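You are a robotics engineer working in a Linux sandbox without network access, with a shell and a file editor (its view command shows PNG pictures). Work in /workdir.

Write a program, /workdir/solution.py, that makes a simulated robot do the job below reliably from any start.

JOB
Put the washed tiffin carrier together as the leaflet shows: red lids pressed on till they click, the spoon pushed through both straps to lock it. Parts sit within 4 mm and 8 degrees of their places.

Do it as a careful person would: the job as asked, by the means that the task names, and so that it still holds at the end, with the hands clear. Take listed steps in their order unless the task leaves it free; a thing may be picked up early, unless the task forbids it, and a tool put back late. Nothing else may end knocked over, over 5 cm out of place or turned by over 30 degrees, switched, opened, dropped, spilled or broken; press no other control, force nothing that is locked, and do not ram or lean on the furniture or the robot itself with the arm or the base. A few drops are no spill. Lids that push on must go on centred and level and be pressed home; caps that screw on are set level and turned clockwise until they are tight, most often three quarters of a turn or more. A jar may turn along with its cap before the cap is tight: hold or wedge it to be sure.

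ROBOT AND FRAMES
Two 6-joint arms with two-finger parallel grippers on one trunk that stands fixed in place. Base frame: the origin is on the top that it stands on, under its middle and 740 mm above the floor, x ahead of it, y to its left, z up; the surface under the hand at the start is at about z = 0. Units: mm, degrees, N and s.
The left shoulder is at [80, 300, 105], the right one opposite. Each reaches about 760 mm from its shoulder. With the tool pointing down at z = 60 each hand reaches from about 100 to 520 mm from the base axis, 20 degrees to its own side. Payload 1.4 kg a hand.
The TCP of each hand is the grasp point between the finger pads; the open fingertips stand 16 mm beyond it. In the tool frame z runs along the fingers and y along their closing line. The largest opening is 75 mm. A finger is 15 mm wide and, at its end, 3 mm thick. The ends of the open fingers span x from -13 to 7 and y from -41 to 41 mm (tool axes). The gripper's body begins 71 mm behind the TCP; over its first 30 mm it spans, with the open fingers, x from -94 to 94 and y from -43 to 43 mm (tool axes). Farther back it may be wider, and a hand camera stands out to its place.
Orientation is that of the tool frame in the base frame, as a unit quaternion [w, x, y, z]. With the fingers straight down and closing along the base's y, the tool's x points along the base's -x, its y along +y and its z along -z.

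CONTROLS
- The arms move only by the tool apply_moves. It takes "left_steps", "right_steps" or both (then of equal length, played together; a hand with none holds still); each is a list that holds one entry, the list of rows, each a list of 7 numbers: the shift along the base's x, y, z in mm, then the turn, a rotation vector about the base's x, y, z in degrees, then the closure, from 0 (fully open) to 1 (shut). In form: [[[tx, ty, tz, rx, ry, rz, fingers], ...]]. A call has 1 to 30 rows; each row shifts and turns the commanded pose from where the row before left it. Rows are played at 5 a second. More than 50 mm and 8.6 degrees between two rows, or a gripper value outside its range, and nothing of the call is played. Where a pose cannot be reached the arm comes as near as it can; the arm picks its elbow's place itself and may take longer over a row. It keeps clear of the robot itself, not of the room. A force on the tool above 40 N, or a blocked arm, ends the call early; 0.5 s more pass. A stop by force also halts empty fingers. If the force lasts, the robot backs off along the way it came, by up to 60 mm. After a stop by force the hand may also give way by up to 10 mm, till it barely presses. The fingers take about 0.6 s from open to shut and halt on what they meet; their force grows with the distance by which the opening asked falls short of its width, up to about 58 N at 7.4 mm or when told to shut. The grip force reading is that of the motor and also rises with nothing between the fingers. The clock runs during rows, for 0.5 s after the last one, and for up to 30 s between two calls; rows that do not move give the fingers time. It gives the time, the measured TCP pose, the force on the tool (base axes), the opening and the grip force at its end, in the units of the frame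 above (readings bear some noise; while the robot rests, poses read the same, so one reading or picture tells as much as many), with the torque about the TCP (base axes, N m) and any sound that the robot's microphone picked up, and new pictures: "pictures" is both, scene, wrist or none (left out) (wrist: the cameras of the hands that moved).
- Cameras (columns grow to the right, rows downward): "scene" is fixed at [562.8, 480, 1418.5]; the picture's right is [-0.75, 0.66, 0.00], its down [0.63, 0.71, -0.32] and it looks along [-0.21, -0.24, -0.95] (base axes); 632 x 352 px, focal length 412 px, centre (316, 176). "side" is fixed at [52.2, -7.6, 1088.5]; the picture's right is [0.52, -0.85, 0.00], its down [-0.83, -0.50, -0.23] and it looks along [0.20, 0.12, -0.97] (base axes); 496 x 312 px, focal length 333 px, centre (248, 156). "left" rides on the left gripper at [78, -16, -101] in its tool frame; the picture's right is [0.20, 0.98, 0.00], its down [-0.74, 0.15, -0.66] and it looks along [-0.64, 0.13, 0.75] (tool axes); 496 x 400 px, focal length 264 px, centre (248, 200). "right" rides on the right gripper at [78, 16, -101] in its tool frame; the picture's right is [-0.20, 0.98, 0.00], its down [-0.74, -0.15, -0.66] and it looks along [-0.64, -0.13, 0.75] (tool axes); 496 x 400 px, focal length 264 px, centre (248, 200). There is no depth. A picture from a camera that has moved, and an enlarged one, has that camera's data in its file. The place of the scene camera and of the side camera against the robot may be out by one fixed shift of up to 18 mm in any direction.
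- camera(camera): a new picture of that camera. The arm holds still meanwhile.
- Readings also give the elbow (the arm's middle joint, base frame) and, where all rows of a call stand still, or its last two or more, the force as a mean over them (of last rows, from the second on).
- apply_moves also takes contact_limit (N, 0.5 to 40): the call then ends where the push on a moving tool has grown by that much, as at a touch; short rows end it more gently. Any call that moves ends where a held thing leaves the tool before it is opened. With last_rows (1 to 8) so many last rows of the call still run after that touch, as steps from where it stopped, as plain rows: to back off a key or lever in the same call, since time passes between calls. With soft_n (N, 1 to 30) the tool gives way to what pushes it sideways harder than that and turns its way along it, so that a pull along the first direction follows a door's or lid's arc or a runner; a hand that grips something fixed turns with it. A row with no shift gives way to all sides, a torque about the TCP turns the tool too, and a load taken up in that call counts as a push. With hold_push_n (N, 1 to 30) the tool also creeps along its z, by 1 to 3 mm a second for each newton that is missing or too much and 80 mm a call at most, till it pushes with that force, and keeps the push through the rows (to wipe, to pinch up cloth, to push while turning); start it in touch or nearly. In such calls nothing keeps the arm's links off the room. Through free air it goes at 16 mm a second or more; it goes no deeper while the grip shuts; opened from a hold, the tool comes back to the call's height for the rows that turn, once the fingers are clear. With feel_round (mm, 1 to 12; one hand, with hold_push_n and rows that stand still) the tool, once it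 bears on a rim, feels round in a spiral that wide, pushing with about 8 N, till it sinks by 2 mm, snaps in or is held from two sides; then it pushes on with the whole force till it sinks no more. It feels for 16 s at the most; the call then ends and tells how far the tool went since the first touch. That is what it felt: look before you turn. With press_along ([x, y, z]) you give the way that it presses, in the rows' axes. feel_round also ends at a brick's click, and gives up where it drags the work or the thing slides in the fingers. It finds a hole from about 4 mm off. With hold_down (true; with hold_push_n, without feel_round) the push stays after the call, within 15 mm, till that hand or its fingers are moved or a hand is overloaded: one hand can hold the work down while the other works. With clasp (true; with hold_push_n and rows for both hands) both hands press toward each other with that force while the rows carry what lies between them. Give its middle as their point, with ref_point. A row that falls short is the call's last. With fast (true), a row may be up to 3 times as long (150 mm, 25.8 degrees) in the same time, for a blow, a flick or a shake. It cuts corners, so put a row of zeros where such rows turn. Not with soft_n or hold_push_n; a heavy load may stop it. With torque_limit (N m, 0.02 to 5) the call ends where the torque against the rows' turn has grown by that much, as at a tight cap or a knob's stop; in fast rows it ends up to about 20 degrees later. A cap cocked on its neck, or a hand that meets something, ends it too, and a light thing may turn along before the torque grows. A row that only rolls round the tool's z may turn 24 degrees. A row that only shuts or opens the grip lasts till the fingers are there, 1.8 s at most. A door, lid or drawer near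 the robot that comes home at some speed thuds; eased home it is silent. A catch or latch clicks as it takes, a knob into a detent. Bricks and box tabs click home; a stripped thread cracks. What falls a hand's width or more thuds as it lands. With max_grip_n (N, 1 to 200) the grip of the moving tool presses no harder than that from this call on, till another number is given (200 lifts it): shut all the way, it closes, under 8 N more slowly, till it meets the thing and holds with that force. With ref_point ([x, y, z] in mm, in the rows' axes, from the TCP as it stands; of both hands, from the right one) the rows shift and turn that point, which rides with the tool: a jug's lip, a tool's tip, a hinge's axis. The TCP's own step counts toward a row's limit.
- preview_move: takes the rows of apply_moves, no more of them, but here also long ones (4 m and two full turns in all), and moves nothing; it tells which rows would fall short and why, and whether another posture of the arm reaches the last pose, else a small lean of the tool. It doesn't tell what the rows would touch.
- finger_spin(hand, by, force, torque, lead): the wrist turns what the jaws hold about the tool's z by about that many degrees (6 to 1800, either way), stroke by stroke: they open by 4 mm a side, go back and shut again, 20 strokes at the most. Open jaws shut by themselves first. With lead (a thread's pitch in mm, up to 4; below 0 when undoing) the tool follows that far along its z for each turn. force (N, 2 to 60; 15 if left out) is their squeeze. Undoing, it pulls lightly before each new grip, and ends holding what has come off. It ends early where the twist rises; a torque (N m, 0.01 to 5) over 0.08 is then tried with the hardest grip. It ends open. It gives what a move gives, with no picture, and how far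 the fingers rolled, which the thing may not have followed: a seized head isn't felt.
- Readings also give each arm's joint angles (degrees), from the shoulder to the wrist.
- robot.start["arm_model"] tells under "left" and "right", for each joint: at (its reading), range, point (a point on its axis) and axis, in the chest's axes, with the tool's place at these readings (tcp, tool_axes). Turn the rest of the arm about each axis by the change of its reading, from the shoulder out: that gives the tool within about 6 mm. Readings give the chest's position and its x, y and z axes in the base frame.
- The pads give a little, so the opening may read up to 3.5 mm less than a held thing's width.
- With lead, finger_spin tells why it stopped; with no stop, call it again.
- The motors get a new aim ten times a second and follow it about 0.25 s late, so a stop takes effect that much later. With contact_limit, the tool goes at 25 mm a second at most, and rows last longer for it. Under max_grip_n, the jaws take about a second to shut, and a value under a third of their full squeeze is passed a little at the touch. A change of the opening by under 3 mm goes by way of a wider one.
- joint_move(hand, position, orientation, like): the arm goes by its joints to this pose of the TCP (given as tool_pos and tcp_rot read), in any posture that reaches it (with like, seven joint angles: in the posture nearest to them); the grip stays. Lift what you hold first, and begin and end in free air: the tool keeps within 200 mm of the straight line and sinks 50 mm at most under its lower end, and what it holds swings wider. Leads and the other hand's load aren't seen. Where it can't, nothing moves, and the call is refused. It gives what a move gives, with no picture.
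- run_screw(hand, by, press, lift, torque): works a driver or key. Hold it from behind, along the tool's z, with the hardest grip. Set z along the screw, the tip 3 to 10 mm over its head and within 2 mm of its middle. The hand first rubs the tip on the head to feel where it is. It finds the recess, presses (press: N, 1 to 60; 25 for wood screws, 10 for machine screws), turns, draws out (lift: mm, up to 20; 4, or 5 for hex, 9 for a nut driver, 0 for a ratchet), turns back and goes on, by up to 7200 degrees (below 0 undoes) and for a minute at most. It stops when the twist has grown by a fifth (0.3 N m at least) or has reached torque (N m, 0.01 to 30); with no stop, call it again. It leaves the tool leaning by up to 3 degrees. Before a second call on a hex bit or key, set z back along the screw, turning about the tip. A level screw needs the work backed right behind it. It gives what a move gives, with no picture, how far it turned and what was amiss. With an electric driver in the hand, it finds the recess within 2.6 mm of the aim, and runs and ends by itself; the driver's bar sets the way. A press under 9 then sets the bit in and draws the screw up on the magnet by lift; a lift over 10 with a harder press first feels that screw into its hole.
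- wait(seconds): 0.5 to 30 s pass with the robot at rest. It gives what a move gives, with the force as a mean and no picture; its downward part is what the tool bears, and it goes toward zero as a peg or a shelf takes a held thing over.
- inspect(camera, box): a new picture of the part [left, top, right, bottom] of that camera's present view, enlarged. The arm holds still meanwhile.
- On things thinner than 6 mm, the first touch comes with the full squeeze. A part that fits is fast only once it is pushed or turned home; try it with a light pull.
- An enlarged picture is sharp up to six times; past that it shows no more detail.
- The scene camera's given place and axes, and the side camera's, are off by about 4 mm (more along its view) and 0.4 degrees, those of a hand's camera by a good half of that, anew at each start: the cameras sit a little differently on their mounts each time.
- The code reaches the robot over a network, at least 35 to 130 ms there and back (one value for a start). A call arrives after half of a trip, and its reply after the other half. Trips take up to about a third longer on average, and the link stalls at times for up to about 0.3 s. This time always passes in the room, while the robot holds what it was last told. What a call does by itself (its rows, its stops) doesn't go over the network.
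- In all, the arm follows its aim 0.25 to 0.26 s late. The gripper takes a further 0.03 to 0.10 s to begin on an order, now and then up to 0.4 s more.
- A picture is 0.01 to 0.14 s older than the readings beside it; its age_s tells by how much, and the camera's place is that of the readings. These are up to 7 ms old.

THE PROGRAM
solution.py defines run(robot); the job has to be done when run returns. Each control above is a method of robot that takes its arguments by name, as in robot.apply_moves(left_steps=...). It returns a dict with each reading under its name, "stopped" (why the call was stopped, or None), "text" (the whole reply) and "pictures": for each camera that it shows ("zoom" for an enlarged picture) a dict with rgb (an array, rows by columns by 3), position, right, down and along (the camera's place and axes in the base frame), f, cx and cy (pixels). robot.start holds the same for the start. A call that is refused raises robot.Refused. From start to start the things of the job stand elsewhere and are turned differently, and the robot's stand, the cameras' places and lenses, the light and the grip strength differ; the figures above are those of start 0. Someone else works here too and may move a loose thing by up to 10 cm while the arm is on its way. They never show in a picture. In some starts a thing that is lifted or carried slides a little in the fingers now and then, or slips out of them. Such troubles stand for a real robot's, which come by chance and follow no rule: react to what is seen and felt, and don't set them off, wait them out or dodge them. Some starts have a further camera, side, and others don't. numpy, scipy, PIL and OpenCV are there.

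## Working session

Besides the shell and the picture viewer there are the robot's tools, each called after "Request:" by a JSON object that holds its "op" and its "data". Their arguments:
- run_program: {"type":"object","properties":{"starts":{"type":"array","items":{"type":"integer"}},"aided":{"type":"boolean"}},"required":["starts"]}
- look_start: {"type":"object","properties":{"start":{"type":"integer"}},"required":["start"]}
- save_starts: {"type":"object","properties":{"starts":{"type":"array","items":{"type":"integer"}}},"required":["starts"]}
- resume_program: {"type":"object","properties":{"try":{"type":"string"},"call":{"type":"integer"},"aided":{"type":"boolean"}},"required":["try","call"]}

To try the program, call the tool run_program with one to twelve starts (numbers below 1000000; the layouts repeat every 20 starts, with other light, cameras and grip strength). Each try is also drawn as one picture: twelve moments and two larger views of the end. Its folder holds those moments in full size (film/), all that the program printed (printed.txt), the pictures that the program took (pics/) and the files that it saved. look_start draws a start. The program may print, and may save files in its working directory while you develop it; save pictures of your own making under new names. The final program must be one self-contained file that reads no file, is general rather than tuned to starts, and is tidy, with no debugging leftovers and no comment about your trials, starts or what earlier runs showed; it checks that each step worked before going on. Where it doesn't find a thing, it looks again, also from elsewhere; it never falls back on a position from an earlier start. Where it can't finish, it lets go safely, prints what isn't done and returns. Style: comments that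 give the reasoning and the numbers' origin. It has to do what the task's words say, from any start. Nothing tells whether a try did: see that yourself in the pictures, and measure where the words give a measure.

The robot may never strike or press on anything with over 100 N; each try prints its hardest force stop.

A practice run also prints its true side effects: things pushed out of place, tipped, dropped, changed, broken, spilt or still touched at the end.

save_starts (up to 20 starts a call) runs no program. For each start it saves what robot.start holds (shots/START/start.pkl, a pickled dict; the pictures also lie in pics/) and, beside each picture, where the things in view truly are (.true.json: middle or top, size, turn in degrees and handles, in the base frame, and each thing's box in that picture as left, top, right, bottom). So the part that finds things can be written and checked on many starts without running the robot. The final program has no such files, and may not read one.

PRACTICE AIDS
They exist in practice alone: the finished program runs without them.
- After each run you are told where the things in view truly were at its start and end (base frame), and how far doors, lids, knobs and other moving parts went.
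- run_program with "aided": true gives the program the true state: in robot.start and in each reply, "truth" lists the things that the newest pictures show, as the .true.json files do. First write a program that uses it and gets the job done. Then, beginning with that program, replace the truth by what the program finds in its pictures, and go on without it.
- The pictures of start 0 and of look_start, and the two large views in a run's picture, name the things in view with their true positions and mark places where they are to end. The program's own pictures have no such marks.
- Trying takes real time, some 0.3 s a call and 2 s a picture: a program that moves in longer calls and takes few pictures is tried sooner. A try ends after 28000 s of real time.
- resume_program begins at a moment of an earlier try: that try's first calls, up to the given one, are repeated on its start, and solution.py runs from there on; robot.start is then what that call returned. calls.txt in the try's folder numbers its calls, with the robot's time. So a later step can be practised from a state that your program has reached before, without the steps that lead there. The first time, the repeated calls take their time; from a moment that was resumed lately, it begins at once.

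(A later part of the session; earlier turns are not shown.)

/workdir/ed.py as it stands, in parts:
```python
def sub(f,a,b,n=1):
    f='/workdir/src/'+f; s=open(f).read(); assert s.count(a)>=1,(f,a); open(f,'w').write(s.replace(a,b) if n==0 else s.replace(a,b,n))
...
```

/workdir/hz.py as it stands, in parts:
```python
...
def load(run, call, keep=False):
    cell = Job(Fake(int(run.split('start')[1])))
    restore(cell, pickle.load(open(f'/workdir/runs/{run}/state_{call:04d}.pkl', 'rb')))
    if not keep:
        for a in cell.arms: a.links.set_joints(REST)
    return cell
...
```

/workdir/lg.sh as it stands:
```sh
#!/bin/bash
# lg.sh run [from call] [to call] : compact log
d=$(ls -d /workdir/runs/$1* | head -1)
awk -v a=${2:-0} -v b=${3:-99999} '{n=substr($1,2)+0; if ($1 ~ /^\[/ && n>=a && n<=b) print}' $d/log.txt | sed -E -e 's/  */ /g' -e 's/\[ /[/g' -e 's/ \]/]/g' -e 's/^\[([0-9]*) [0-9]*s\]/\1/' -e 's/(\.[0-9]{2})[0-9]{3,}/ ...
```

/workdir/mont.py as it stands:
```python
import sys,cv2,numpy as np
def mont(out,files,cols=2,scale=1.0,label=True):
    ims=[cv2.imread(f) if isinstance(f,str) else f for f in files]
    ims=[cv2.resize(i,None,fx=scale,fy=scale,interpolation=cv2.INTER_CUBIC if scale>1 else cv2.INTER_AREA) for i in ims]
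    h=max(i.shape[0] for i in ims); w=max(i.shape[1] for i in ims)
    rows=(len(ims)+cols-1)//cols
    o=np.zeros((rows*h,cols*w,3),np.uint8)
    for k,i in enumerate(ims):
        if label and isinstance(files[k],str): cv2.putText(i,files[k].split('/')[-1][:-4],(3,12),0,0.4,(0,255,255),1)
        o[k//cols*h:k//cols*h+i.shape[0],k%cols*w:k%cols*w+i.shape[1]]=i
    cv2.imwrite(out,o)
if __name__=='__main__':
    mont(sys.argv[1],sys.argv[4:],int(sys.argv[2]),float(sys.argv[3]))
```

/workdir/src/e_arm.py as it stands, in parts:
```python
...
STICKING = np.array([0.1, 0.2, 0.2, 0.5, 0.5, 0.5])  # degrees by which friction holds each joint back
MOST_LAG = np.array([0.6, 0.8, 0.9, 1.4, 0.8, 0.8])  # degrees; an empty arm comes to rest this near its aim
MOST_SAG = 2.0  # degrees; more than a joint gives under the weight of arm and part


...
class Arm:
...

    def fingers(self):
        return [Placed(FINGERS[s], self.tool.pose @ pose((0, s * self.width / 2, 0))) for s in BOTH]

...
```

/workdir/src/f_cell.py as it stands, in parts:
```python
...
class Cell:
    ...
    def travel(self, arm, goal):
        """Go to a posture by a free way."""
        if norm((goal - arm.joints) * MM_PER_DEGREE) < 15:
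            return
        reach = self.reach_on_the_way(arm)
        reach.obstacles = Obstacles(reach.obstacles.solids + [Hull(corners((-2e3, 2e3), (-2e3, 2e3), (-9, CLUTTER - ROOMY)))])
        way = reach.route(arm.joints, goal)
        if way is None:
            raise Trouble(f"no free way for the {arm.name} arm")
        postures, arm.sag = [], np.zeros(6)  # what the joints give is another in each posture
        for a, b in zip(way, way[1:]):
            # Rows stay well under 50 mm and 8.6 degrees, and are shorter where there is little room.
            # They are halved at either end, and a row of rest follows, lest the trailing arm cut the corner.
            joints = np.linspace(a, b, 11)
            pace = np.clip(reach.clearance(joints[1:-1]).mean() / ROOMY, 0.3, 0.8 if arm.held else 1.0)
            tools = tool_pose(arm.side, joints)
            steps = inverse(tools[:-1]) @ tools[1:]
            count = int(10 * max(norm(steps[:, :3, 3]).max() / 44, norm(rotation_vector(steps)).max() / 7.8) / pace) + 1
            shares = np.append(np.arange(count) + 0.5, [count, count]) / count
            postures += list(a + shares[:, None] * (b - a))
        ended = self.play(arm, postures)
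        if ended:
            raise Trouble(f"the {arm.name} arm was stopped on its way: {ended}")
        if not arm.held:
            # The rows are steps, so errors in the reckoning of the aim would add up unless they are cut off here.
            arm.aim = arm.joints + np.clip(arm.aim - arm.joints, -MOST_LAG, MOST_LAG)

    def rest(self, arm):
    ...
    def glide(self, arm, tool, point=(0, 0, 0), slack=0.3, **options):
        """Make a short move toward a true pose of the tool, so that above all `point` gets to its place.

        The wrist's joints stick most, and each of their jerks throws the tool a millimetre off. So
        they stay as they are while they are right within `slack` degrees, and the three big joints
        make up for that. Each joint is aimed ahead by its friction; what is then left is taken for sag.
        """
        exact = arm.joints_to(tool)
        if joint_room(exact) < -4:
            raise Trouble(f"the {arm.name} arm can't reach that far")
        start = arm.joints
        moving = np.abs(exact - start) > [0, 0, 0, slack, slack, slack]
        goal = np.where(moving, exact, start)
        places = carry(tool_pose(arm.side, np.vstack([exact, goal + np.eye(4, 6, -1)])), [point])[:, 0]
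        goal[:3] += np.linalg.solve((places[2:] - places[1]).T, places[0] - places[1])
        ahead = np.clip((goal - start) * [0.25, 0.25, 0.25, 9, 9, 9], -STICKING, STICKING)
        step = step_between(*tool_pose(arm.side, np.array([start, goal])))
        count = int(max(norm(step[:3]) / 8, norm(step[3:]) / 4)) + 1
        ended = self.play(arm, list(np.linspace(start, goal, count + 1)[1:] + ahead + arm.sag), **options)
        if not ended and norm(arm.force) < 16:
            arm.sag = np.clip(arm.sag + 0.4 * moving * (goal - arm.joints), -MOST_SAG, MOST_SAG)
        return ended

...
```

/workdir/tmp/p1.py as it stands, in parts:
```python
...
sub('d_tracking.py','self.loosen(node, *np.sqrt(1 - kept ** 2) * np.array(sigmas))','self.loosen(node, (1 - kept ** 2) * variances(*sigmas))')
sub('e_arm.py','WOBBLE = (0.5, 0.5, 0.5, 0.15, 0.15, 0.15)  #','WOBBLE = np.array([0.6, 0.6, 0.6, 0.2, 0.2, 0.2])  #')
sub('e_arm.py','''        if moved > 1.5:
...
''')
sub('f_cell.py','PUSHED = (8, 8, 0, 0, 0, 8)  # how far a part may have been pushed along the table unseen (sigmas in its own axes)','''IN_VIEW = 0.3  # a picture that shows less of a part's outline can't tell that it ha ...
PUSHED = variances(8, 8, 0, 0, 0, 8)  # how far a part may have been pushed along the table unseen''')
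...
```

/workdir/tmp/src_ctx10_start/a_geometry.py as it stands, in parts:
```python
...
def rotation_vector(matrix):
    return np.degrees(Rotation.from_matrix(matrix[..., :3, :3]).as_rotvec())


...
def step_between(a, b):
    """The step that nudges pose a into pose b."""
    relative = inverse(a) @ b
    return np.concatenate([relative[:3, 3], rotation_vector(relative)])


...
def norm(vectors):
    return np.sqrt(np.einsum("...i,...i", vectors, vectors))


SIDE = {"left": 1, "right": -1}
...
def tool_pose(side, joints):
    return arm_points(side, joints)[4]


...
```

Request:
{"op": "run_program", "data": {"starts": [41,44], "aided": true}}

```text
start 41: the program ran to its end; ended at 257 s after 179 calls; force stops 0; side effects: none; picture: runs/029_start41/film.png
truly, at the start (base frame, mm): tiffin frame middle [350.0, 150.0, 92.0], turned -90.0 degrees; two-well tin middle [290.0, 330.0, 28.0], turned -50.0 degrees; pickle pot middle [246.0, 113.0, 15.0], turned 122.0 degrees; pickle pot middle [72.0, 89.0, 15.0], turned -161.0 degrees; two-well tin middle [290.0, 490.0, 28.0], turned -50.0 degrees; pickle pot middle [295.0, -141.0, 19.0], turned -90.0 degrees; pickle pot middle [212.0, -373.0, 15.0], turned 88.0 degrees; deep grooved tin middle [450.0, 330.0, 33.0], turned -50.0 degrees; long divider middle [495.0, -180.0, 18.0], turned -90.0 degrees; short divider middle [445.0, -180.0, 18.0], turned -90.0 degrees; flat inner lid middle [629.0, -222.0, 7.0], turned 123.0 degrees; black-knobbed lid middle [450.0, 490.0, 15.0], turned -90.0 degrees; carrying handle middle [340.0, -287.0, 32.0], turned 0.0 degrees; locking spoon middle [235.0, -90.0, 14.0], turned -90.0 degrees; pickle pot lid middle [368.0, 15.0, 9.0], turned -90.0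 degrees; pickle pot lid middle [161.0, 118.0, 5.0], turned -108.0 degrees
truly, at the end (base frame, mm): tiffin frame middle [350.0, 150.0, 92.0], turned -90.0 degrees; two-well tin middle [290.0, 330.0, 28.0], turned -50.0 degrees; pickle pot middle [246.0, 113.0, 15.0], turned 122.0 degrees; pickle pot middle [72.0, 89.0, 15.0], turned -161.0 degrees; two-well tin middle [290.0, 490.0, 28.0], turned -50.0 degrees; pickle pot middle [295.0, -141.0, 19.0], turned -90.0 degrees; pickle pot middle [212.0, -373.0, 15.0], turned 88.0 degrees; deep grooved tin middle [450.0, 330.0, 33.0], turned -50.0 degrees; long divider middle [495.0, -180.0, 18.0], turned -90.0 degrees; short divider middle [445.0, -180.0, 18.0], turned -90.0 degrees; flat inner lid middle [629.0, -222.0, 7.0], turned 123.0 degrees; black-knobbed lid middle [450.0, 490.0, 15.0], turned -90.0 degrees; carrying handle middle [340.0, -287.0, 32.0], turned 0.0 degrees; locking spoon middle [235.0, -90.0, 14.0], turned -90.0 degrees; pickle pot lid middle [368.0, 15.0, 9.0], turned -90.0 degrees; pickle pot lid middle [161.0, 118.0, 5.0], turned -108.0 degrees

start 44: the program ran to its end; ended at 252 s after 174 calls; force stops 0; side effects: none; picture: runs/029_start44/film.png
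truly, at the start (base frame, mm): tiffin frame middle [300.0, 0.0, 92.0], turned -90.0 degrees; two-well tin middle [240.0, 181.0, 28.0], turned -51.0 degrees; pickle pot middle [124.0, -17.0, 15.0], turned 125.0 degrees; pickle pot middle [258.0, -282.0, 19.0], turned -154.0 degrees; two-well tin middle [244.0, 341.0, 28.0], turned -51.0 degrees; pickle pot middle [544.0, -345.0, 15.0], turned 94.0 degrees; pickle pot middle [24.0, -173.0, 15.0], turned -139.0 degrees; deep grooved tin middle [400.0, 178.0, 33.0], turned -51.0 degrees; long divider middle [445.0, -330.0, 18.0], turned -90.0 degrees; short divider middle [395.0, -330.0, 18.0], turned -90.0 degrees; flat inner lid middle [418.0, -175.0, 11.0], turned -90.0 degrees; black-knobbed lid middle [404.0, 338.0, 15.0], turned -91.0 degrees; carrying handle middle [290.0, -437.0, 32.0], turned 0.0 degrees; locking spoon middle [185.0, -240.0, 14.0], turned -90.0 degrees; pickle pot lid middle [265.0, -121.0, 9.0], turned -69.0 degrees; pickle pot lid middle [318.0, -213.0, 9.0], turned -90.0 degrees
truly, at the end (base frame, mm): tiffin frame middle [300.0, 0.0, 92.0], turned -90.0 degrees; two-well tin middle [240.0, 181.0, 28.0], turned -51.0 degrees; pickle pot middle [124.0, -17.0, 15.0], turned 125.0 degrees; pickle pot middle [258.0, -282.0, 19.0], turned -154.0 degrees; two-well tin middle [244.0, 341.0, 28.0], turned -51.0 degrees; pickle pot middle [544.0, -345.0, 15.0], turned 94.0 degrees; pickle pot middle [24.0, -173.0, 15.0], turned -139.0 degrees; deep grooved tin middle [400.0, 178.0, 33.0], turned -51.0 degrees; long divider middle [445.0, -330.0, 18.0], turned -90.0 degrees; short divider middle [395.0, -330.0, 18.0], turned -90.0 degrees; flat inner lid middle [418.0, -175.0, 11.0], turned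 -90.0 degrees; black-knobbed lid middle [404.0, 338.0, 15.0], turned -91.0 degrees; carrying handle middle [290.0, -437.0, 32.0], turned 0.0 degrees; locking spoon middle [185.0, -240.0, 14.0], turned -90.0 degrees; pickle pot lid middle [265.0, -121.0, 9.0], turned -69.0 degrees; pickle pot lid middle [318.0, -213.0, 9.0], turned -90.0 degrees
```

```bash
cd /workdir && cat > tmp/t8.py <<'EOF'
from hz import *
for run in ('029_start41', '029_start44'):
    D = pickle.load(open(f'/workdir/runs/{run}/data.pkl', 'rb'))
    print(run)
    for d in D:
        if len(d['postures']) < 2: continue
        s = SIDE[d['arm']]; a, m = tool_pose(s, d['aim']), tool_pose(s, d['q'])
        P = np.vstack([d['before'], d['postures']])
        last = P[-1] - P[max(len(P) - 5, 0)]
        print(d['arm'][0], 'q3 %3.0f' % d['aim'][2], 'lag', (d['aim'] - d['q']).round(1), 'dir', np.sign(last).astype(int), 'xyz', (a[:3, 3] - m[:3, 3]).round(1), 'later', (d['later'][0] - d['q']).round(1) if 'later' in d else '', d['r'] or '')
EOF
python3 tmp/t8.py | sed -E -e 's/  */ /g' -e 's/\[ /[/g' -e 's/ \]/]/g' | cut -c1-150 | head -52
```

```text
029_start41
r q3 50 lag [-0. 0.5 -0.7 -0.7 -0.2 -0.1] dir [-1 -1 -1 -1 1 -1] xyz [0.6 0.4 4.2] later 
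l q3 73 lag [-0.3 0.1 0.2 0.3 0.5 -0.8] dir [-1 1 1 1 1 -1] xyz [1.3 4.6 -1.7] later [-0. 0. -0.1 0.2 -0. -0.1] 
l q3 101 lag [0.1 0.1 -0.4 1. 1.1 0.8] dir [1 -1 1 1 1 1] xyz [1.5 2.4 2.7] later [-0. -0.1 0.1 -0. 0.1 -0.] 
l q3 104 lag [-0.1 0.1 -0.1 0.5 -0.6 -0.8] dir [-1 -1 1 1 -1 -1] xyz [-2.2 -0.3 -0.3] later [0.1 -0. 0. -0. 0. -0.] 
l q3 101 lag [0.1 0. -0.3 -0.1 -0.7 -0.4] dir [-1 1 -1 -1 -1 -1] xyz [2.1 -1.5 2.4] later [0. -0.1 0. -0.1 -0.1 0.1] 
l q3 108 lag [0.2 0. 0.1 0.6 0.9 0.6] dir [1 -1 1 1 1 1] xyz [-2.4 1.9 -2.] later [0.3 0. -0. 0. 0.5 0.3] 
l q3 97 lag [0.2 0.1 -0.1 0.4 0.6 0.7] dir [1 1 -1 1 1 1] xyz [-0.9 1.1 -0.2] later [0.1 -0.1 0.1 -0. 0.2 0.2] 
l q3 114 lag [-0.1 0.2 0.1 -0.6 0.5 0.6] dir [-1 -1 1 -1 1 1] xyz [2.7 0.6 0.1] later [0.1 0. -0. 0. 0.1 0.3] 
l q3 103 lag [0.1 0.1 -0.4 -0.4 -0.3 -0.3] dir [1 1 -1 -1 -1 -1] xyz [1.9 -2.5 2.8] later [0. -0.1 0.1 -0.2 0. -0.] 
l q3 131 lag [-0.1 -0.1 0.1 -1. 0.3 0.5] dir [1 -1 1 -1 1 1] xyz [2.8 -0.9 2.3] later [-0. -0. 0.1 -0.3 0.1 0.2] 
l q3 92 lag [-0.4 0.5 -0.4 1. -0.9 -0.6] dir [-1 1 -1 1 -1 -1] xyz [-1.1 0.7 -1.9] later [-0.1 0. -0. 0.2 -0.3 -0.1] 
l q3 128 lag [0.1 0.2 -0.2 -0.8 0.6 0.4] dir [1 -1 1 -1 1 1] xyz [3.3 -1.6 2.8] later [-0. -0.1 0. -0.2 0. -0.1] 
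l q3 92 lag [0.4 0. -0.2 0.6 -0.4 -0.1] dir [-1 1 -1 1 -1 -1] xyz [-0.6 -3.6 1.4] later [0.1 0. -0.1 0.2 0.1 -0.2] 
l q3 86 lag [-0. 0.1 0.2 0.3 -0.5 -0.4] dir [-1 1 1 1 -1 -1] xyz [-2.3 -0.5 -1.8] later [-0.1 0.1 -0. 0.1 -0.2 -0.1] 
l q3 104 lag [0.3 -0. 0.1 -0. 0.7 0.8] dir [1 -1 1 1 1 1] xyz [-0.7 1. -0.8] later [0.1 0. 0. -0. 0.3 0.2] 
l q3 101 lag [-0.1 0.6 -0.8 0. 0.6 0.7] dir [1 1 -1 -1 1 1] xyz [2. -3. 3.] later [-0.1 0.1 -0.1 0.1 0. 0.2] 
l q3 100 lag [-0. 0.2 -0.2 -0.4 -0.7 -0.8] dir [-1 -1 -1 -1 -1 -1] xyz [1.9 -2.4 1.4] later [0. -0. 0. -0.1 -0.1 -0.1] 
l q3 94 lag [-0.1 0.3 -0.4 0.6 0.4 0.7] dir [1 1 -1 1 1 1] xyz [0.4 1.4 0.4] later [0. 0. -0.1 0. 0. 0.1] 
l q3 95 lag [-0.3 -0.2 -0.1 -0.3 -0.8 -0.8] dir [-1 -1 1 -1 -1 -1] xyz [0.4 -0.8 1.4] later [-0.1 -0. 0. -0. -0.3 -0.4] 
l q3 101 lag [0.1 0.1 -0.2 -0.4 -0.7 -0.4] dir [-1 1 1 -1 -1 -1] xyz [3. -1.5 2.1] later [0. 0. 0. 0. -0.1 -0.3] 
l q3 53 lag [-0.1 0.1 -0.2 -0.4 -0.7 0.3] dir [1 1 1 -1 -1 1] xyz [-0.3 -2.7 -0.7] later [0. 0. 0. 0. 0. 0.] 
l q3 131 lag [-0.2 0.2 0.3 -1. 0.4 0.6] dir [1 1 1 -1 1 1] xyz [2.8 -0.1 -0.3] later [-0.1 -0.1 0.1 -0.2 0.3 0.3] 
l q3 100 lag [-0. 0.2 -0.3 0.5 0.8 0.7] dir [1 1 -1 1 1 1] xyz [1.7 0.8 1.6] later [-0. 0. -0.1 0.2 0.1 0.2] 
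l q3 50 lag [0.5 0.2 -0.5 -0.2 0.1 -0.9] dir [-1 -1 -1 -1 -1 -1] xyz [-1.2 -1.5 2.8] later 
r q3 60 lag [0.1 -0.1 0.8 -0. -0.7 -0.3] dir [1 1 1 1 -1 -1] xyz [-3.5 1.2 -2.] later [-0. 0. 0. 0. -0.2 -0.1] 
r q3 80 lag [0.2 0. 0.1 -0.5 0.9 0.9] dir [1 -1 1 -1 1 1] xyz [1.1 1.9 1.1] later [-0. 0.1 -0.2 0.2 0. 0.3] 
r q3 90 lag [0.1 -0.2 0.2 -0.8 -0.6 -0.5] dir [-1 -1 1 -1 -1 -1] xyz [-0.2 2.8 1.7] later [-0. -0.1 0.1 -0.2 -0.1 -0.1] 
r q3 58 lag [-0.1 0.7 -0.9 0.9 0.7 0.6] dir [-1 1 -1 1 1 1] xyz [1. -2. -1.7] later [0. -0. 0.1 -0. 0.2 0.5] 
r q3 97 lag [0.1 -0.1 0.1 -0.7 -0.4 -0.5] dir [1 -1 1 -1 -1 -1] xyz [0.9 2.7 1.3] later [0. -0. -0. -0.1 -0. -0.1] 
r q3 80 lag [-0. 0.8 -0.9 1. 0.9 0.8] dir [1 1 -1 1 1 1] xyz [2.1 -0.5 -0.7] later [0. 0. -0.1 0.1 0.2 0.2] 
r q3 64 lag [-0. 0.1 0.2 -0.9 -0.8 -0.6] dir [-1 1 -1 -1 -1 -1] xyz [0.1 2.9 -0.1] later [0. 0.2 -0.4 0.2 -0.2 -0.2] 
r q3 101 lag [-0.1 0. -0.3 0.7 0.5 -0.6] dir [-1 -1 1 1 1 -1] xyz [0.7 -3. 0.4] later [-0.2 -0. 0. 0.1 0. -0.3] 
r q3 95 lag [-0.2 0.4 -0.4 -0.6 0.7 0.3] dir [1 1 -1 -1 1 1] xyz [4.2 2.1 1.6] later [0. 0. -0. 0. 0.2 0.2] 
r q3 98 lag [-0.1 0. 0.2 0.5 -1. -0.8] dir [-1 -1 1 1 -1 -1] xyz [-3.1 0.3 -0.3] later [-0.1 -0.1 0.1 -0. -0.2 -0.1] 
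r q3 83 lag [-0.1 -0.1 0.3 -1. 0.8 0.5] dir [1 1 -1 -1 1 1] xyz [3.6 0.8 -0.2] later [-0. 0.1 -0.3 0. 0.2 0.1] 
r q3 60 lag [-0.2 0.3 0. 0.6 -0.5 -0.9] dir [-1 1 -1 1 -1 -1] xyz [-1. -1.1 -2.3] later [0.1 0.1 -0.3 0.4 0.1 0.1] 
r q3 103 lag [0.2 0.3 -0.4 -0.6 0.9 0.6] dir [1 -1 1 -1 1 1] xyz [3.6 1.6 1.1] later [-0. -0.1 0.1 -0.2 0. 0.] 
r q3 60 lag [0. 0.6 -0.7 0.8 -0.7 -0.9] dir [-1 1 -1 1 -1 -1] xyz [-1.1 1.3 -1.1] later [-0. 0.1 -0.2 0.3 -0.1 -0.2] 
r q3 60 lag [0.2 0.2 -0.2 -0.5 -0.3 0.6] dir [1 1 1 -1 1 1] xyz [0.4 3.1 0.8] later [0. 0.2 -0.2 0.1 -0. -0.2] 
r q3 144 lag [-0.1 0.5 -0.1 -1.1 0.5 0.4] dir [-1 -1 1 -1 1 1] xyz [4.2 -1.2 1.9] later [-0. -0. 0.1 -0.1 0. 0.1] 
r q3 60 lag [0.2 0.4 -0.3 0.4 -0.7 -0.6] dir [1 1 -1 1 -1 -1] xyz [-1.6 2.3 -1.3] later [-0. -0.1 0.1 0.1 -0.1 -0.6] 
r q3 103 lag [0.4 -0.2 0.3 -1. 0.8 1.1] dir [1 -1 1 -1 1 1] xyz [1.4 1.8 0.2] later [0.1 -0. 0.1 -0.3 0.2 0.2] 
r q3 60 lag [0. 0.5 -0.5 0.7 -0.8 -0.4] dir [-1 1 -1 1 -1 -1] xyz [-1.6 1.6 -0.9] later [-0. -0.1 0.1 0.1 -0.1 -0.2] 
r q3 97 lag [0.3 -0.1 -0.1 -0.6 0.7 1.] dir [1 -1 1 -1 1 1] xyz [1.6 1.6 1.9] later [-0.1 -0. -0. -0.2 0.1 0.3] 
r q3 95 lag [0.2 -0.1 0.3 -1.2 0.5 0.7] dir [1 1 -1 -1 1 1] xyz [2.3 2.2 0.] later [0. 0. -0. 0. 0. 0.] 
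029_start44
r q3 50 lag [0.4 -0.5 1.4 -1.6 0.6 -0.6] dir [-1 -1 -1 -1 1 -1] xyz [0.7 -0.2 0.6] later 
l q3 89 lag [-0. -0.2 0.3 -0.6 0.6 0.5] dir [1 1 1 -1 1 1] xyz [2.2 -0.8 0.3] later [-0.1 -0. 0. -0.1 0.3 0.1] 
l q3 114 lag [-0.1 0.1 -0.1 0.4 -0.7 -0.9] dir [-1 -1 1 1 -1 -1] xyz [-1. -1.2 0.7] later [-0.2 -0. 0.2 0.1 -0.2 -0.5] 
l q3 84 lag [-0.2 0. 0.1 -0.6 0.3 0.6] dir [1 1 -1 -1 1 1] xyz [2.1 -2.1 0.4] later [-0.1 0.1 -0.1 0. 0. 0.2] 
l q3 100 lag [-0.1 0.3 0.3 -0.5 -0.8 -0.7] dir [-1 1 1 -1 -1 -1] xyz [1.1 -1.6 -1.3] later [0. -0.1 0.1 -0.2 -0.1 -0.2] 
```

```bash
cd /workdir && cat > tmp/t9.py <<'EOF'
from hz import *
def jac(s, q):
    T = tool_pose(s, np.vstack([q, q + 0.01 * np.eye(6)]))
    return np.hstack([(T[1:, :3, 3] - T[0, :3, 3]) / 0.01, rotation_vector(T[1:, :3, :3] @ T[0, :3, :3].T) / 0.01])  # rows: joints; mm/deg, deg/deg
for run in ('029_start41', '029_start44'):
    D = pickle.load(open(f'/workdir/runs/{run}/data.pkl', 'rb'))
    L, TQ, DIR, JS, TR = [], [], [], [], []
    for d in D:
        s = SIDE[d['arm']]; J = jac(s, d['q'])
        tq = J[:, :3] @ d['F'] * 180 / np.pi / 1000 + J[:, 3:] @ d['T']
        P = np.vstack([d['before'], d['postures']])
        last = P[-1] - P[max(len(P) - 4, 0)]
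        L.append(d['aim'] - d['q']); TQ.append(tq); DIR.append(np.clip(last / 1.0, -1, 1)); JS.append(J); TR.append(len(P) > 2)
    L, TQ, DIR, JS, TR = map(np.array, (L, TQ, DIR, JS, TR))
    def cart(R): return np.einsum('nj,njk->nk', R, JS)
    print(run, len(L), 'raw', cart(L)[TR].std(0), 'mean', cart(L)[TR].mean(0), 'max', norm(cart(L)[:, :3]).max(), norm(cart(L)[:, 3:]).max())
    c = (L * TQ).sum(0) / (TQ * TQ).sum(0); R = L - c * TQ
    print(' torque: c', c, 'tq sd', TQ.std(0), 'res', R.std(0), 'cart', cart(R).std(0), 'mean', cart(R).mean(0))
    c = (L * DIR)[TR].sum(0) / (DIR * DIR)[TR].sum(0); R = L - c * DIR
    print(' dir: c', c, 'res', R[TR].std(0), 'cart', cart(R)[TR].std(0), 'mean', cart(R)[TR].mean(0))
EOF
python3 tmp/t9.py
```

```text
029_start41 133 raw [1.96 1.92 1.63 0.51 0.55 0.69] mean [ 0.71  0.32  0.5   0.05 -0.17  0.01] max 5.081148347108708 1.3532579067563677
 torque: c [-0.04  0.17 -0.09  0.19 -0.27 -1.46] tq sd [0.54 0.62 1.41 1.02 0.15 0.17] res [0.17 0.25 0.33 0.55 0.57 0.48] cart [1.73 1.64 1.57 0.45 0.48 0.49] mean [ 0.64  0.19  0.43  0.04 -0.13  0.04]
 dir: c [0.06 0.11 0.16 0.64 0.64 0.62] res [0.18 0.23 0.32 0.29 0.24 0.21] cart [0.93 0.98 1.12 0.18 0.2  0.17] mean [ 0.65  0.09  0.09 -0.03 -0.01  0.01]
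029_start44 129 raw [1.61 1.84 1.6  0.68 0.45 0.7 ] mean [ 0.02  0.3  -0.02  0.1  -0.04 -0.06] max 5.021751906996381 1.4875432507499329
 torque: c [-0.01  0.14 -0.1   0.19 -0.09 -2.01] tq sd [0.44 0.62 1.39 0.95 0.15 0.13] res [0.2  0.28 0.44 0.59 0.6  0.49] cart [1.5  1.73 1.42 0.55 0.41 0.49] mean [ 0.09  0.17  0.19  0.05 -0.01 -0.01]
 dir: c [0.09 0.16 0.1  0.7  0.68 0.7 ] res [0.23 0.29 0.56 0.41 0.28 0.24] cart [1.19 0.99 1.22 0.19 0.24 0.18] mean [ 0.36  0.1  -0.38 -0.05  0.01 -0.03]
```

```bash
cd /workdir && python3 - <<'EOF'
from ed import *
sub('e_arm.py', '''MOST_LAG = np.array([0.6, 0.8, 0.9, 1.4, 0.8, 0.8])  # degrees; an empty arm comes to rest this near its aim
MOST_SAG = 2.0  # degrees; more than a joint gives under the weight of arm and part
''', '''MOST_SAG = 12.0  # mm; more than the arm gives under its own weight and a part's
''')
sub('e_arm.py', '''    def fingers(self):''', '''    def swing(self, change):
        """How far a small change of the joints takes the hand; a degree of turn counts as 4 mm."""
        return norm(step_between(*tool_pose(self.side, np.array([self.joints, self.joints + change]))) * (1, 1, 1, 4, 4, 4))

    def fingers(self):''')
sub('f_cell.py', '''        if not arm.held:
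            # The rows are steps, so errors in the reckoning of the aim would add up unless they are cut off here.
            arm.aim = arm.joints + np.clip(arm.aim - arm.joints, -MOST_LAG, MOST_LAG)
''', '''        # The rows are steps, so an error in the reckoning of the aim would stay. In free air the joints trail
        # their aim by their friction, give or take 4 mm in all; the more is left over, the surer it is an error.
        excess = arm.aim - arm.joints - STICKING * np.clip(postures[-1] - postures[-min(len(postures), 4)], -1, 1)
        arm.aim = arm.aim - np.interp(arm.swing(excess), (4, 8), (0.25, 1)) * excess
''')
sub('f_cell.py', '''            arm.sag = np.clip(arm.sag + 0.4 * moving * (goal - arm.joints), -MOST_SAG, MOST_SAG)
''', '''            sag = arm.sag + 0.4 * moving * (goal - arm.joints)
            arm.sag = sag * MOST_SAG / max(arm.swing(sag), MOST_SAG)
''')
EOF
grep -E "TROUBLE|reply|PUT|found|move " runs/027_start43/log.txt | grep -v "'heard': 'snap'" | sed -E 's/ +/ /g' | cut -c1-150 | tail -62
```

```text
[17 14s] found yellow tray [374. 411. -0.] 0 1.0
[17 14s] found cream tray [ 373. -129. -0.] 180 0.97
[17 14s] found knobbed lid [454. 491. 4.] 0 1.0
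[17 14s] found flat lid [471. -24. 4.] 0 0.88
[17 14s] found two-well tin [293. 332. 4.] 130 0.8
[17 14s] found deep tin [453. 331. 4.] 130 0.79
[17 14s] found frame [231. 154. -0.] 2 0.73
[17 14s] found two-well tin [294. 492. 4.] 130 0.73
[17 14s] found red lid [ 66. 100. -0.] 0 1.0
[17 14s] found red lid [321. 25. 4.] 0 0.99
[17 14s] found red lid [477. 126. -0.] 0 0.99
[17 14s] found red lid [ 355. -217. 4.] 0 0.97
[17 14s] found short divider [ 446. -177. 4.] 90 0.89
[17 14s] found long divider [ 497. -182. 4.] 90 0.87
[17 14s] found handle [ 336. -362. 0.] 169 0.85
[17 14s] found spoon [236. -90. 15.] -90 0.93
[17 14s] found pot [ 58. -87. -0.] 0 0.91
[17 14s] found pot [ 587. -274. 0.] 0 0.89
[17 14s] found pot [ 581. -147. 0.] 0 0.88
[17 14s] found pot [ 495. -280. 4.] 0 0.86
[40 59s] move frame right 0.2574541872201147 [210. 140. 0.] 119.99999999999999 4
[100 127s] TROUBLE the frame isn't where it was
[113 135s] found frame [159. 156. -0.] 119 0.68
[113 135s] PUT two-well tin cpu 22 MB 256
[180 210s] PUT pot cpu 25 MB 256
[232 273s] PUT pot cpu 29 MB 256
[232 273s] move pot right 0.3559724379882159 [ 330. -100. 4.] 0.0 0
[318 377s] PUT red lid cpu 34 MB 256
[370 446s] PUT red lid cpu 37 MB 256
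[419 513s] PUT deep tin cpu 41 MB 256
[478 585s] PUT long divider cpu 46 MB 256
[626 729s] TROUBLE the long divider sticks on its way in
[665 775s] TROUBLE the long divider sticks on its way in
[750 871s] TROUBLE the long divider doesn't sit right
[753 876s] move long divider right 0.0 [ 330. -100. 4.] 0.0 96
[866 999s] TROUBLE the long divider sticks on its way in
[959 1106s] PUT short divider cpu 88 MB 256
[1224 1343s] TROUBLE the short divider has slid too far in the hand
[1299 1414s] PUT flat lid cpu 127 MB 256
[1324 1449s] TROUBLE the flat lid isn't seen in the hand
[1328 1452s] TROUBLE the flat lid isn't seen in the hand
[1331 1455s] TROUBLE the flat lid isn't seen in the hand
[1334 1457s] TROUBLE the flat lid isn't seen in the hand
[1336 1459s] TROUBLE the flat lid isn't seen in the hand
[1338 1460s] TROUBLE the flat lid isn't seen in the hand
[1340 1461s] TROUBLE the flat lid isn't seen in the hand
[1342 1463s] TROUBLE the flat lid isn't seen in the hand
```

```bash
cd /workdir && grep -n "MOST_LAG\|MOST_SAG\|swing(" src/*.py; W=140 ./lg.sh 027_start43 1299 1343
```

```text
src/e_arm.py:12:MOST_SAG = 12.0  # mm; more than the arm gives under its own weight and a part's
src/e_arm.py:75:    def swing(self, change):
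src/f_cell.py:115:        arm.aim = arm.aim - np.interp(arm.swing(excess), (4, 8), (0.25, 1)) * excess
src/f_cell.py:143:            arm.sag = sag * MOST_SAG / max(arm.swing(sag), MOST_SAG)
1299 see 1299 short divider: OK 0.90/2/116 [-0.3 -0.9 -0.1 -0.2 0. 0.2] sd [0.8 0.8 0.7]
1299 after True [-0.01 0.17 0.07 0.23]
1299 truth deep grooved tin [168.0, 159.0, 76.0] -61.0 1 [47.0, 106.0] belief [167.44 159.02 51.62] 29.1
1299 truth long divider [168.0, 159.0, 66.0] -61.0 1 [51.0, 80.0] belief [167.44 159.02 51.62] 29.1
1299 truth short divider [168.0, 158.0, 66.0] -151.0 1 [51.0, 80.0] belief [167.44 159.02 51.62] 29.1
1299 PUT flat lid cpu 127 MB 256
1299 fetch flat lid right lack 0.33 seat [4.04 3.66] [468.96 -24.63 4.] tilt 30.0 [-2.25 -3.9 21.86]
1299 PICK right flat lid
1303 see 1303 flat lid: OK 0.91/1/180 [0.1 -0.5 0.6 -0.1 0.1 -0.] sd [1.3 1.4 0.7]
1304 glide r z=85.9 miss [1.4 0.3 3.4] 0.4 F [-3. -1. -2.] 
1305 glide r z=71.7 miss [-0.1 0.6 1.7] 0.6 F [-0. 0. 2.] 
1306 glide r z=57.5 miss [2.4 0.3 1.2] 0.6 F [2. 0. 2.] 
1307 glide r z=43.3 miss [0.2 0.2 0.1] 0.4 F [-1. -0. 2.] 
1309 see 1309 flat lid: OK 0.87/2/214 [0. -1. 0.2 -0. -0.1 -0.] sd [0.6 0.7 0.6]
1310 glide r z=43.3 miss [0.2 0.5 1.4] 0.3 F [2. 2. 2.] 
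1311 glide r z=28.9 miss [-0.3 1.7 -0.3] 0.2 F [0. 0. 2.] 
1312 glide r z=25.9 miss [0.1 -0.4 -0.4] 0.5 F [2. 0. 2.] 
1314 glide r z=56.3 miss [-2.7 0.3 0.9] 0.4 F [1. 0. -4.] 
1315 glide r z=86.3 miss [-1.6 -0.7 0.7] 0.5 F [1. 1. -4.] 
1315 width 14.2
1315 PLACE right flat lid
1317 see 1317 flat lid: OK 0.82/1/178 0.82/0/178 [-0.1 -0.2 0.6 0.2 -0.2 0.1] sd [1. 1.4 1.]
1317 way 19 0 4.20
1320 see 1320 deep tin: OK 0.81/4/312 0.82/2/312 [-0.1 -0.3 -0.7 -0.3 0.4 0.4] sd [1.9 2.6 2.4]
1320 see 1320 two-well tin: OK 0.84/6/161 [-0.5 0.7 -0. 0.3 0. 0.2] sd [1.1 0.3 0.4]
1320 see 1320 frame: OK 0.92/2/335 [-0.1 -0.2 0.1 0.1 0. -0.2] sd [0.8 0.3 0.3]
1320 way 19 0 4.19
1323 see 1323 flat lid: NO 0.25/1/193 0.30/2/194 [-2.5 -3.9 2.8 -0. 0.7 -0.3] sd [0.3 0.4 0.3]
1323 see 1323 deep tin: OK 0.84/4/272 0.84/1/266 [0.7 1. -0.2 0.1 0.2 0.1] sd [0.8 0.8 0.6]
1323 see 1323 long divider: OK 0.87/8/114 [0. -0.5 -0.1 -0.4 -0. -0.3] sd [0.2 0.4 0.4]
1323 see 1323 short divider: OK 0.98/1/56 [-0.1 -0.3 -0.2 0. 0. -0.] sd [0.5 0.4 0.5]
1323 see 1323 frame: OK 0.80/1/298 [0.2 0.2 0.3 0. -0.1 0.] sd [0.3 0.4 0.3]
1324 glide r z=134.6 miss [0.7 4.4 6.4] 1.1 F [2. 9. 4.] 
1324 TROUBLE the flat lid isn't seen in the hand
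1325 glide r z=169.9 miss [-0.2 -0.3 0.2] 0.9 F [-1. -7. -5.] 
1326 glide r z=189.9 miss [0.8 -1.1 0.4] 0.6 F [-0. -8. -5.] 
1326 PLACE right flat lid
1328 see 1328 flat lid: NO 0.26/3/191 0.39/9/188 [-4. -3. 5.4 4.5 1.6 -1.8] sd [0.3 0.4 0.3]
1328 TROUBLE the flat lid isn't seen in the hand
1329 glide r z=213.9 miss [0.2 1.8 2.6] 0.3 F [0. -8. -5.] 
1329 PLACE right flat lid
1331 see 1331 flat lid: NO 0.23/1/189 0.38/10/200 [-5.2 -7.5 4.9 3.1 1.6 -2.3] sd [0.3 0.4 0.3]
1331 TROUBLE the flat lid isn't seen in the hand
1332 glide r z=215.8 miss [1.2 2.5 10.8] 1.8 F [-0. -5. -4.] 
1332 PLACE right flat lid
1334 see 1334 flat lid: NO 0.31/2/193 0.32/1/193 [0.4 -0.7 -0.3 1.9 -1.5 -0.4] sd [0.3 0.4 0.3]
1334 TROUBLE the flat lid isn't seen in the hand
1334 PLACE right flat lid
1336 see 1336 flat lid: NO 0.28/2/192 0.38/16/187 [-4.8 -3.2 4.9 0.2 2. 1.1] sd [0.3 0.4 0.3]
1336 TROUBLE the flat lid isn't seen in the hand
1336 PLACE right flat lid
1338 see 1338 flat lid: NO 0.29/4/191 0.37/13/187 [-4.8 -3.4 6.2 4.6 2.1 -1.6] sd [0.3 0.4 0.3]
1338 TROUBLE the flat lid isn't seen in the hand
1338 PLACE right flat lid
1340 see 1340 flat lid: NO 0.30/4/192 0.43/18/187 [-4.5 -3. 4.5 -1.2 1.5 2.2] sd [0.3 0.4 0.3]
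1340 TROUBLE the flat lid isn't seen in the hand
1340 PLACE right flat lid
1342 see 1342 flat lid: NO 0.28/4/190 0.36/6/186 [-2.3 -2.1 6.2 6.5 -1.8 -0.8] sd [0.3 0.4 0.3]
1342 TROUBLE the flat lid isn't seen in the hand
1342 PLACE right flat lid
```

```bash
cd /workdir && W=140 ./lg.sh 027_start43 478 752 | grep -v "glide\|see " 
```

```text
478 after True [0.09 1.05 0.45 0.73]
478 truth deep grooved tin [164.0, 156.0, 76.0] -61.0 1 [46.0, 106.0] belief [165.51 157.06 46.58] 119.2
478 PUT long divider cpu 46 MB 256
478 fetch long divider right lack 0.0 seat [-inf -2.04] [496.25 -182.86 4.] tilt 13.00 [-24.02 0. 35.16]
478 PICK right long divider
496 width 1.8
496 PLACE right long divider
498 way 1 -10 -3.13
501 way 1 -10 -2.26
503 watch 0 -9.0
522 enter 26.0 0 False [24.65 1.2 1.13 0.07] [1. -0.66 24.13 -0.98 0.57 0.07]
539 enter 26.0 1 True [24.37 1.28 1.4 0.02] [1.12 -0.62 23.43 -0.93 1.05 -0.01]
552 enter 26.0 2 True [27.6 1.82 0.58 0.04] [1.36 1.21 27.32 -0.49 0.31 0.04]
569 enter 26.0 3 True [24.64 0.23 0.98 0.16] [-0.22 0.07 23.96 -0.63 0.75 0.17]
586 enter 26.0 4 True [24.32 0.25 1.11 0.01] [0.23 -0.1 23.63 -0.8 0.77 -0.]
604 enter 26.0 5 False [24.39 0.98 1.27 0.37] [0.12 0.98 23.53 -0.84 0.96 -0.36]
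619 enter 26.0 6 True [23.78 1.29 1.14 0.09] [0.92 -0.9 23.06 -0.83 0.79 0.1]
626 TROUBLE the long divider sticks on its way in
627 PLACE right long divider
629 way 1 -10 -2.08
632 way 1 -10 -2.01
634 watch 0 -9.0
658 enter 26.0 0 False [22.65 1.87 0.45 0.02] [1.86 -0.06 22.27 -0.16 0.43 -0.02]
665 TROUBLE the long divider sticks on its way in
666 PLACE right long divider
668 way 1 0 12.0
678 slid [0.43 -0.23 0.4 -0.45 -3.09 0.29]
691 after True [0. 0.81 0.12 1.]
691 truth long divider [133.0, -79.0, 14.0] -1.0 0 [0.0, 28.0] belief [130.34 -80.45 0.] 179.0
691 fetch long divider right lack 0.0 seat [-inf -1.09] [130.34 -80.45 0.] tilt 15.99 [-20.48 0. 35.31]
691 PICK right long divider
707 width 2.0
707 PLACE right long divider
709 way 1 -10 -0.78
712 way 1 -10 -0.67
714 watch 0 -9.0
737 enter 26.0 0 True [23.67 0.92 0.63 0.28] [0.73 0.56 23.39 -0.55 0.31 0.28]
750 after True [21.95 8.64 13.79 0.22]
750 TROUBLE the long divider doesn't sit right
```

```bash
cd /workdir && S=1.2 C=3 python3 vs.py 027_start43 1317 1323 1328 && cp tmp/a.png tmp/b.png && RAW=1 S=1.2 C=3 python3 vs.py 027_start43 1317 1323 1328 && python3 -c "
import cv2,numpy as np
cv2.imwrite('tmp/a.png',np.vstack([cv2.imread('tmp/b.png'),cv2.imread('tmp/a.png')]))"
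```

```text
(no output)
```

View /workdir/tmp/a.png

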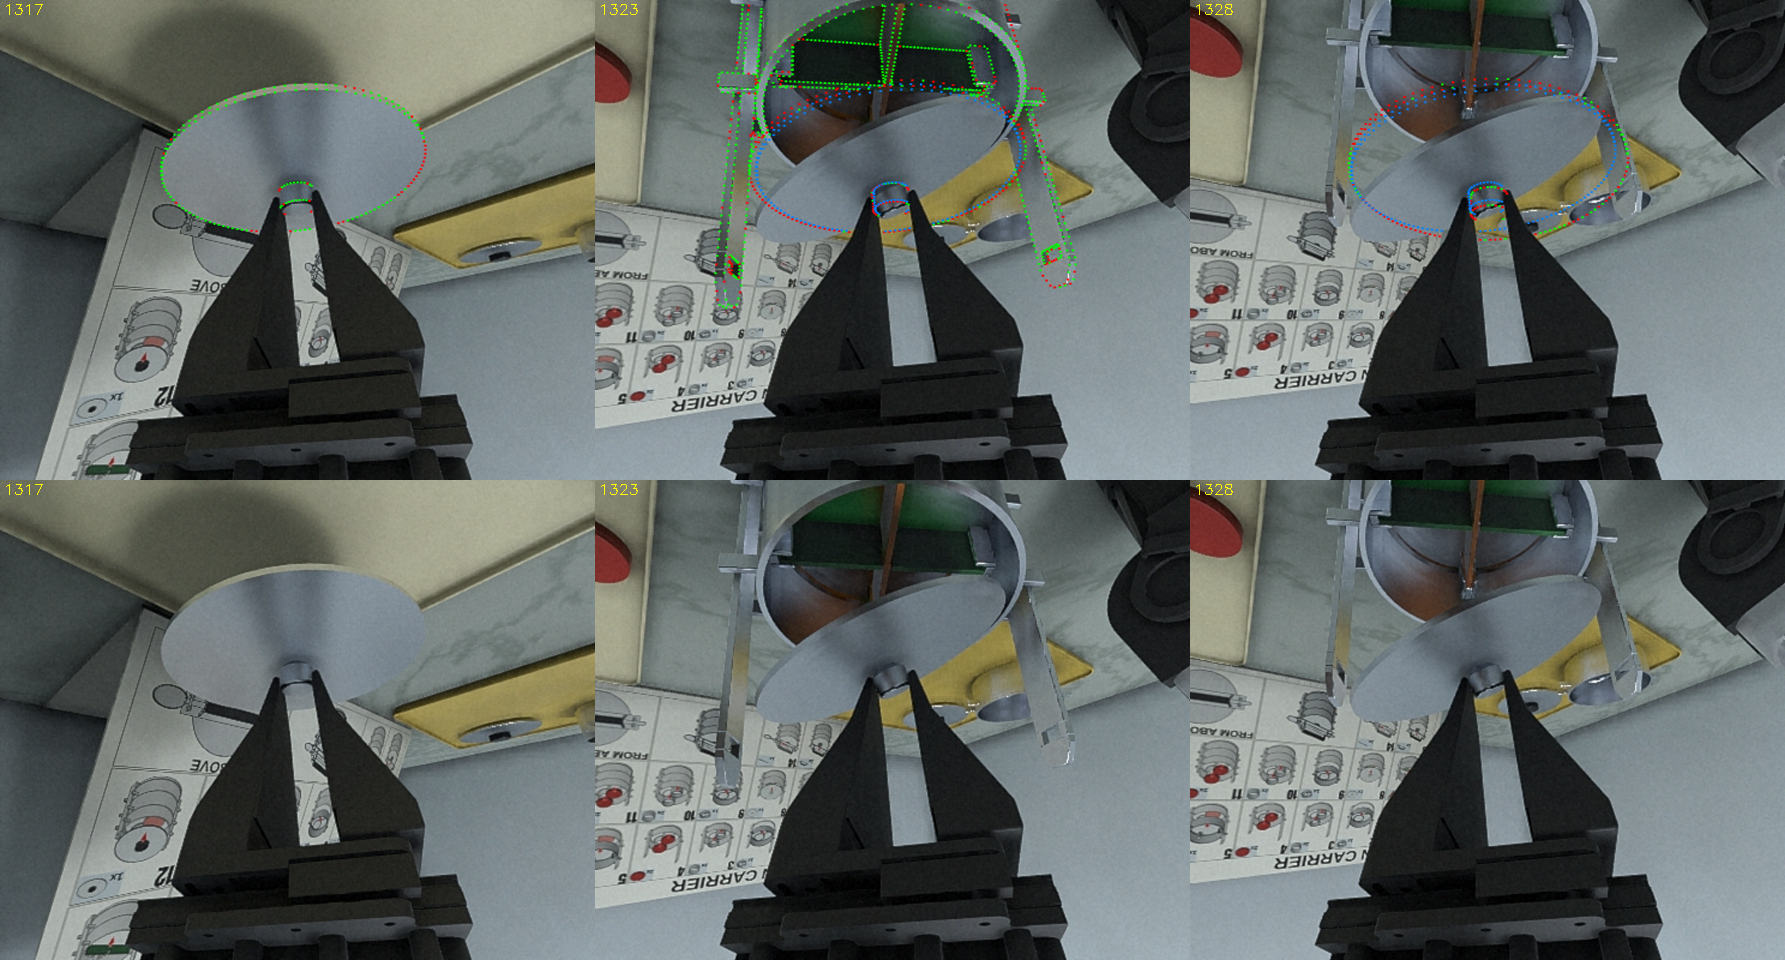

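```bash
cd /workdir
grep -E "TROUBLE|reply|PUT|move |after" runs/027_start48/log.txt | grep -v "'heard': 'snap'" | sed -E 's/ +/ /g' | cut -c1-130 | tail -42
```

```text
[37 67s] PUT two-well tin cpu 16 MB 249
[102 139s] after True [-0.06 0.6 0.11 0.01]
[102 139s] PUT pot cpu 19 MB 249
[154 198s] after True [0.12 0.97 0.58 0. ]
[154 198s] PUT pot cpu 23 MB 249
[204 255s] after True [-0.02 0.64 0.12 0. ]
[204 255s] PUT red lid cpu 27 MB 249
[249 311s] PUT red lid cpu 31 MB 249
[298 369s] PUT deep tin cpu 34 MB 249
[354 434s] after True [0.17 0.81 0.33 0.34]
[354 434s] PUT long divider cpu 39 MB 249
[354 434s] move long divider right 0.0 [ 130. -100. 0.] 0.0 0
[396 485s] after True [0.13 4.43 8.42 1.26]
[417 514s] TROUBLE the long divider sits badly in the hand
[420 517s] TROUBLE the long divider sits badly in the hand
[445 539s] after True [-0.06 2.69 0.09 0.12]
[507 623s] after True [-0.06 0.05 0.18 0.43]
[507 623s] PUT short divider cpu 52 MB 249
[507 623s] move short divider right 0.0 [ 130. -100. 0.] 0.0 0
[550 674s] after True [-0.08 3.25 0.22 0.14]
[652 786s] after True [0.04 0.03 0.04 0.29]
[652 786s] PUT flat lid cpu 73 MB 249
[709 853s] after True [-0.08 1.61 0.76 0. ]
[709 853s] PUT two-well tin cpu 80 MB 249
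[767 917s] after True [0.21 0.15 0.2 0.42]
[767 917s] PUT pot cpu 85 MB 249
[767 917s] move pot right 0.0 [350. -40. 4.] 0.0 0
[810 965s] after True [0.06 0.18 0.21 0. ]
[860 1025s] after True [3.16 5.38 8.45 0. ]
[860 1025s] TROUBLE the pot doesn't sit right
[884 1056s] TROUBLE the pot isn't seen in the hand
[914 1090s] after True [7.24 0.94 6.87 0. ]
[925 1108s] TROUBLE the pot isn't where it was
[944 1130s] TROUBLE the pot isn't where it was
[957 1146s] TROUBLE the pot isn't where it was
[971 1162s] TROUBLE the pot isn't where it was
[985 1179s] TROUBLE the pot isn't where it was
[999 1195s] TROUBLE the pot isn't where it was
```

```bash
cd /workdir && grep -E "TROUBLE|reply|PUT spoon|move |enter|after" runs/027_start54/log.txt | grep -v "'heard': 'snap'" | sed -E 's/ +/ /g' | cut -c1-150 | tail -22; cat runs/027_start54/printed.txt
```

```text
[900 1114s] enter 3 0 True [1.53 1.04 2.6 0. ] [ 0.19 -1.02 1.53 -2.59 -0.25 0.12]
[915 1126s] enter 3 1 True [1.38 0.53 1.45 0. ] [ 0.52 0.14 1.38 -1.39 -0.39 -0.54]
[921 1133s] after True [0.08 0.29 0.4 0. ]
[921 1133s] move pot right 0.0 [350. -40. 4.] 0.0 0
[961 1180s] after True [0.03 1.91 0.16 0. ]
[1003 1235s] enter 3 0 True [0.2 0.71 1.63 0. ] [ 0.43 0.56 0.2 -0.64 -1.51 0.52]
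[1009 1242s] after True [0.17 1.43 0.07 0. ]
[1009 1242s] move red lid right 0.0 [350. -40. 4.] 0.0 0
[1097 1357s] move red lid right 0.0 [350. -40. 4.] 0.0 0
[1231 1524s] enter 6 0 False [-0.15 1.58 0.15 0. ] [-1.11 -1.12 -0.15 0.02 -0.14 0.09]
[1237 1530s] after True [-0.14 0.67 0.07 0. ]
[1279 1581s] enter 21.0 0 True [19.65 1.11 0.73 0.12] [-0.94 -0.59 19.65 -0.72 0.15 -0.12]
[1302 1600s] enter 3 0 False [-1.25 1.08 1.1 0.14] [-1.06 -0.18 -1.25 -0.91 0.62 -0.13]
[1308 1607s] after True [-0.29 0.4 0.57 0.29]
[1308 1607s] PUT spoon cpu 119 MB 256
[1350 1660s] enter 156.2 0 False [152.77 2.07 0.91 0.07] [152.77 -0.5 -2.01 0.01 -0.91 0.07]
[1356 1669s] TROUBLE the spoon sticks on its way in
[1385 1706s] enter 156.2 0 False [151.68 0.27 0.56 0.05] [151.68 -0.27 -0.05 -0.07 -0.56 0.05]
[1427 1749s] enter 22.900000000000002 0 False [18.09 1.18 0.54 0.29] [18.09 0.7 -0.95 0.36 -0.4 -0.28]
[1442 1770s] after True [-5.75 2.74 13.64 1.04]
[1442 1770s] TROUBLE the spoon doesn't sit right
[1453 1782s] TROUBLE the spoon isn't where it was
Not done, because the spoon isn't found. Still to be put in: spoon.
```

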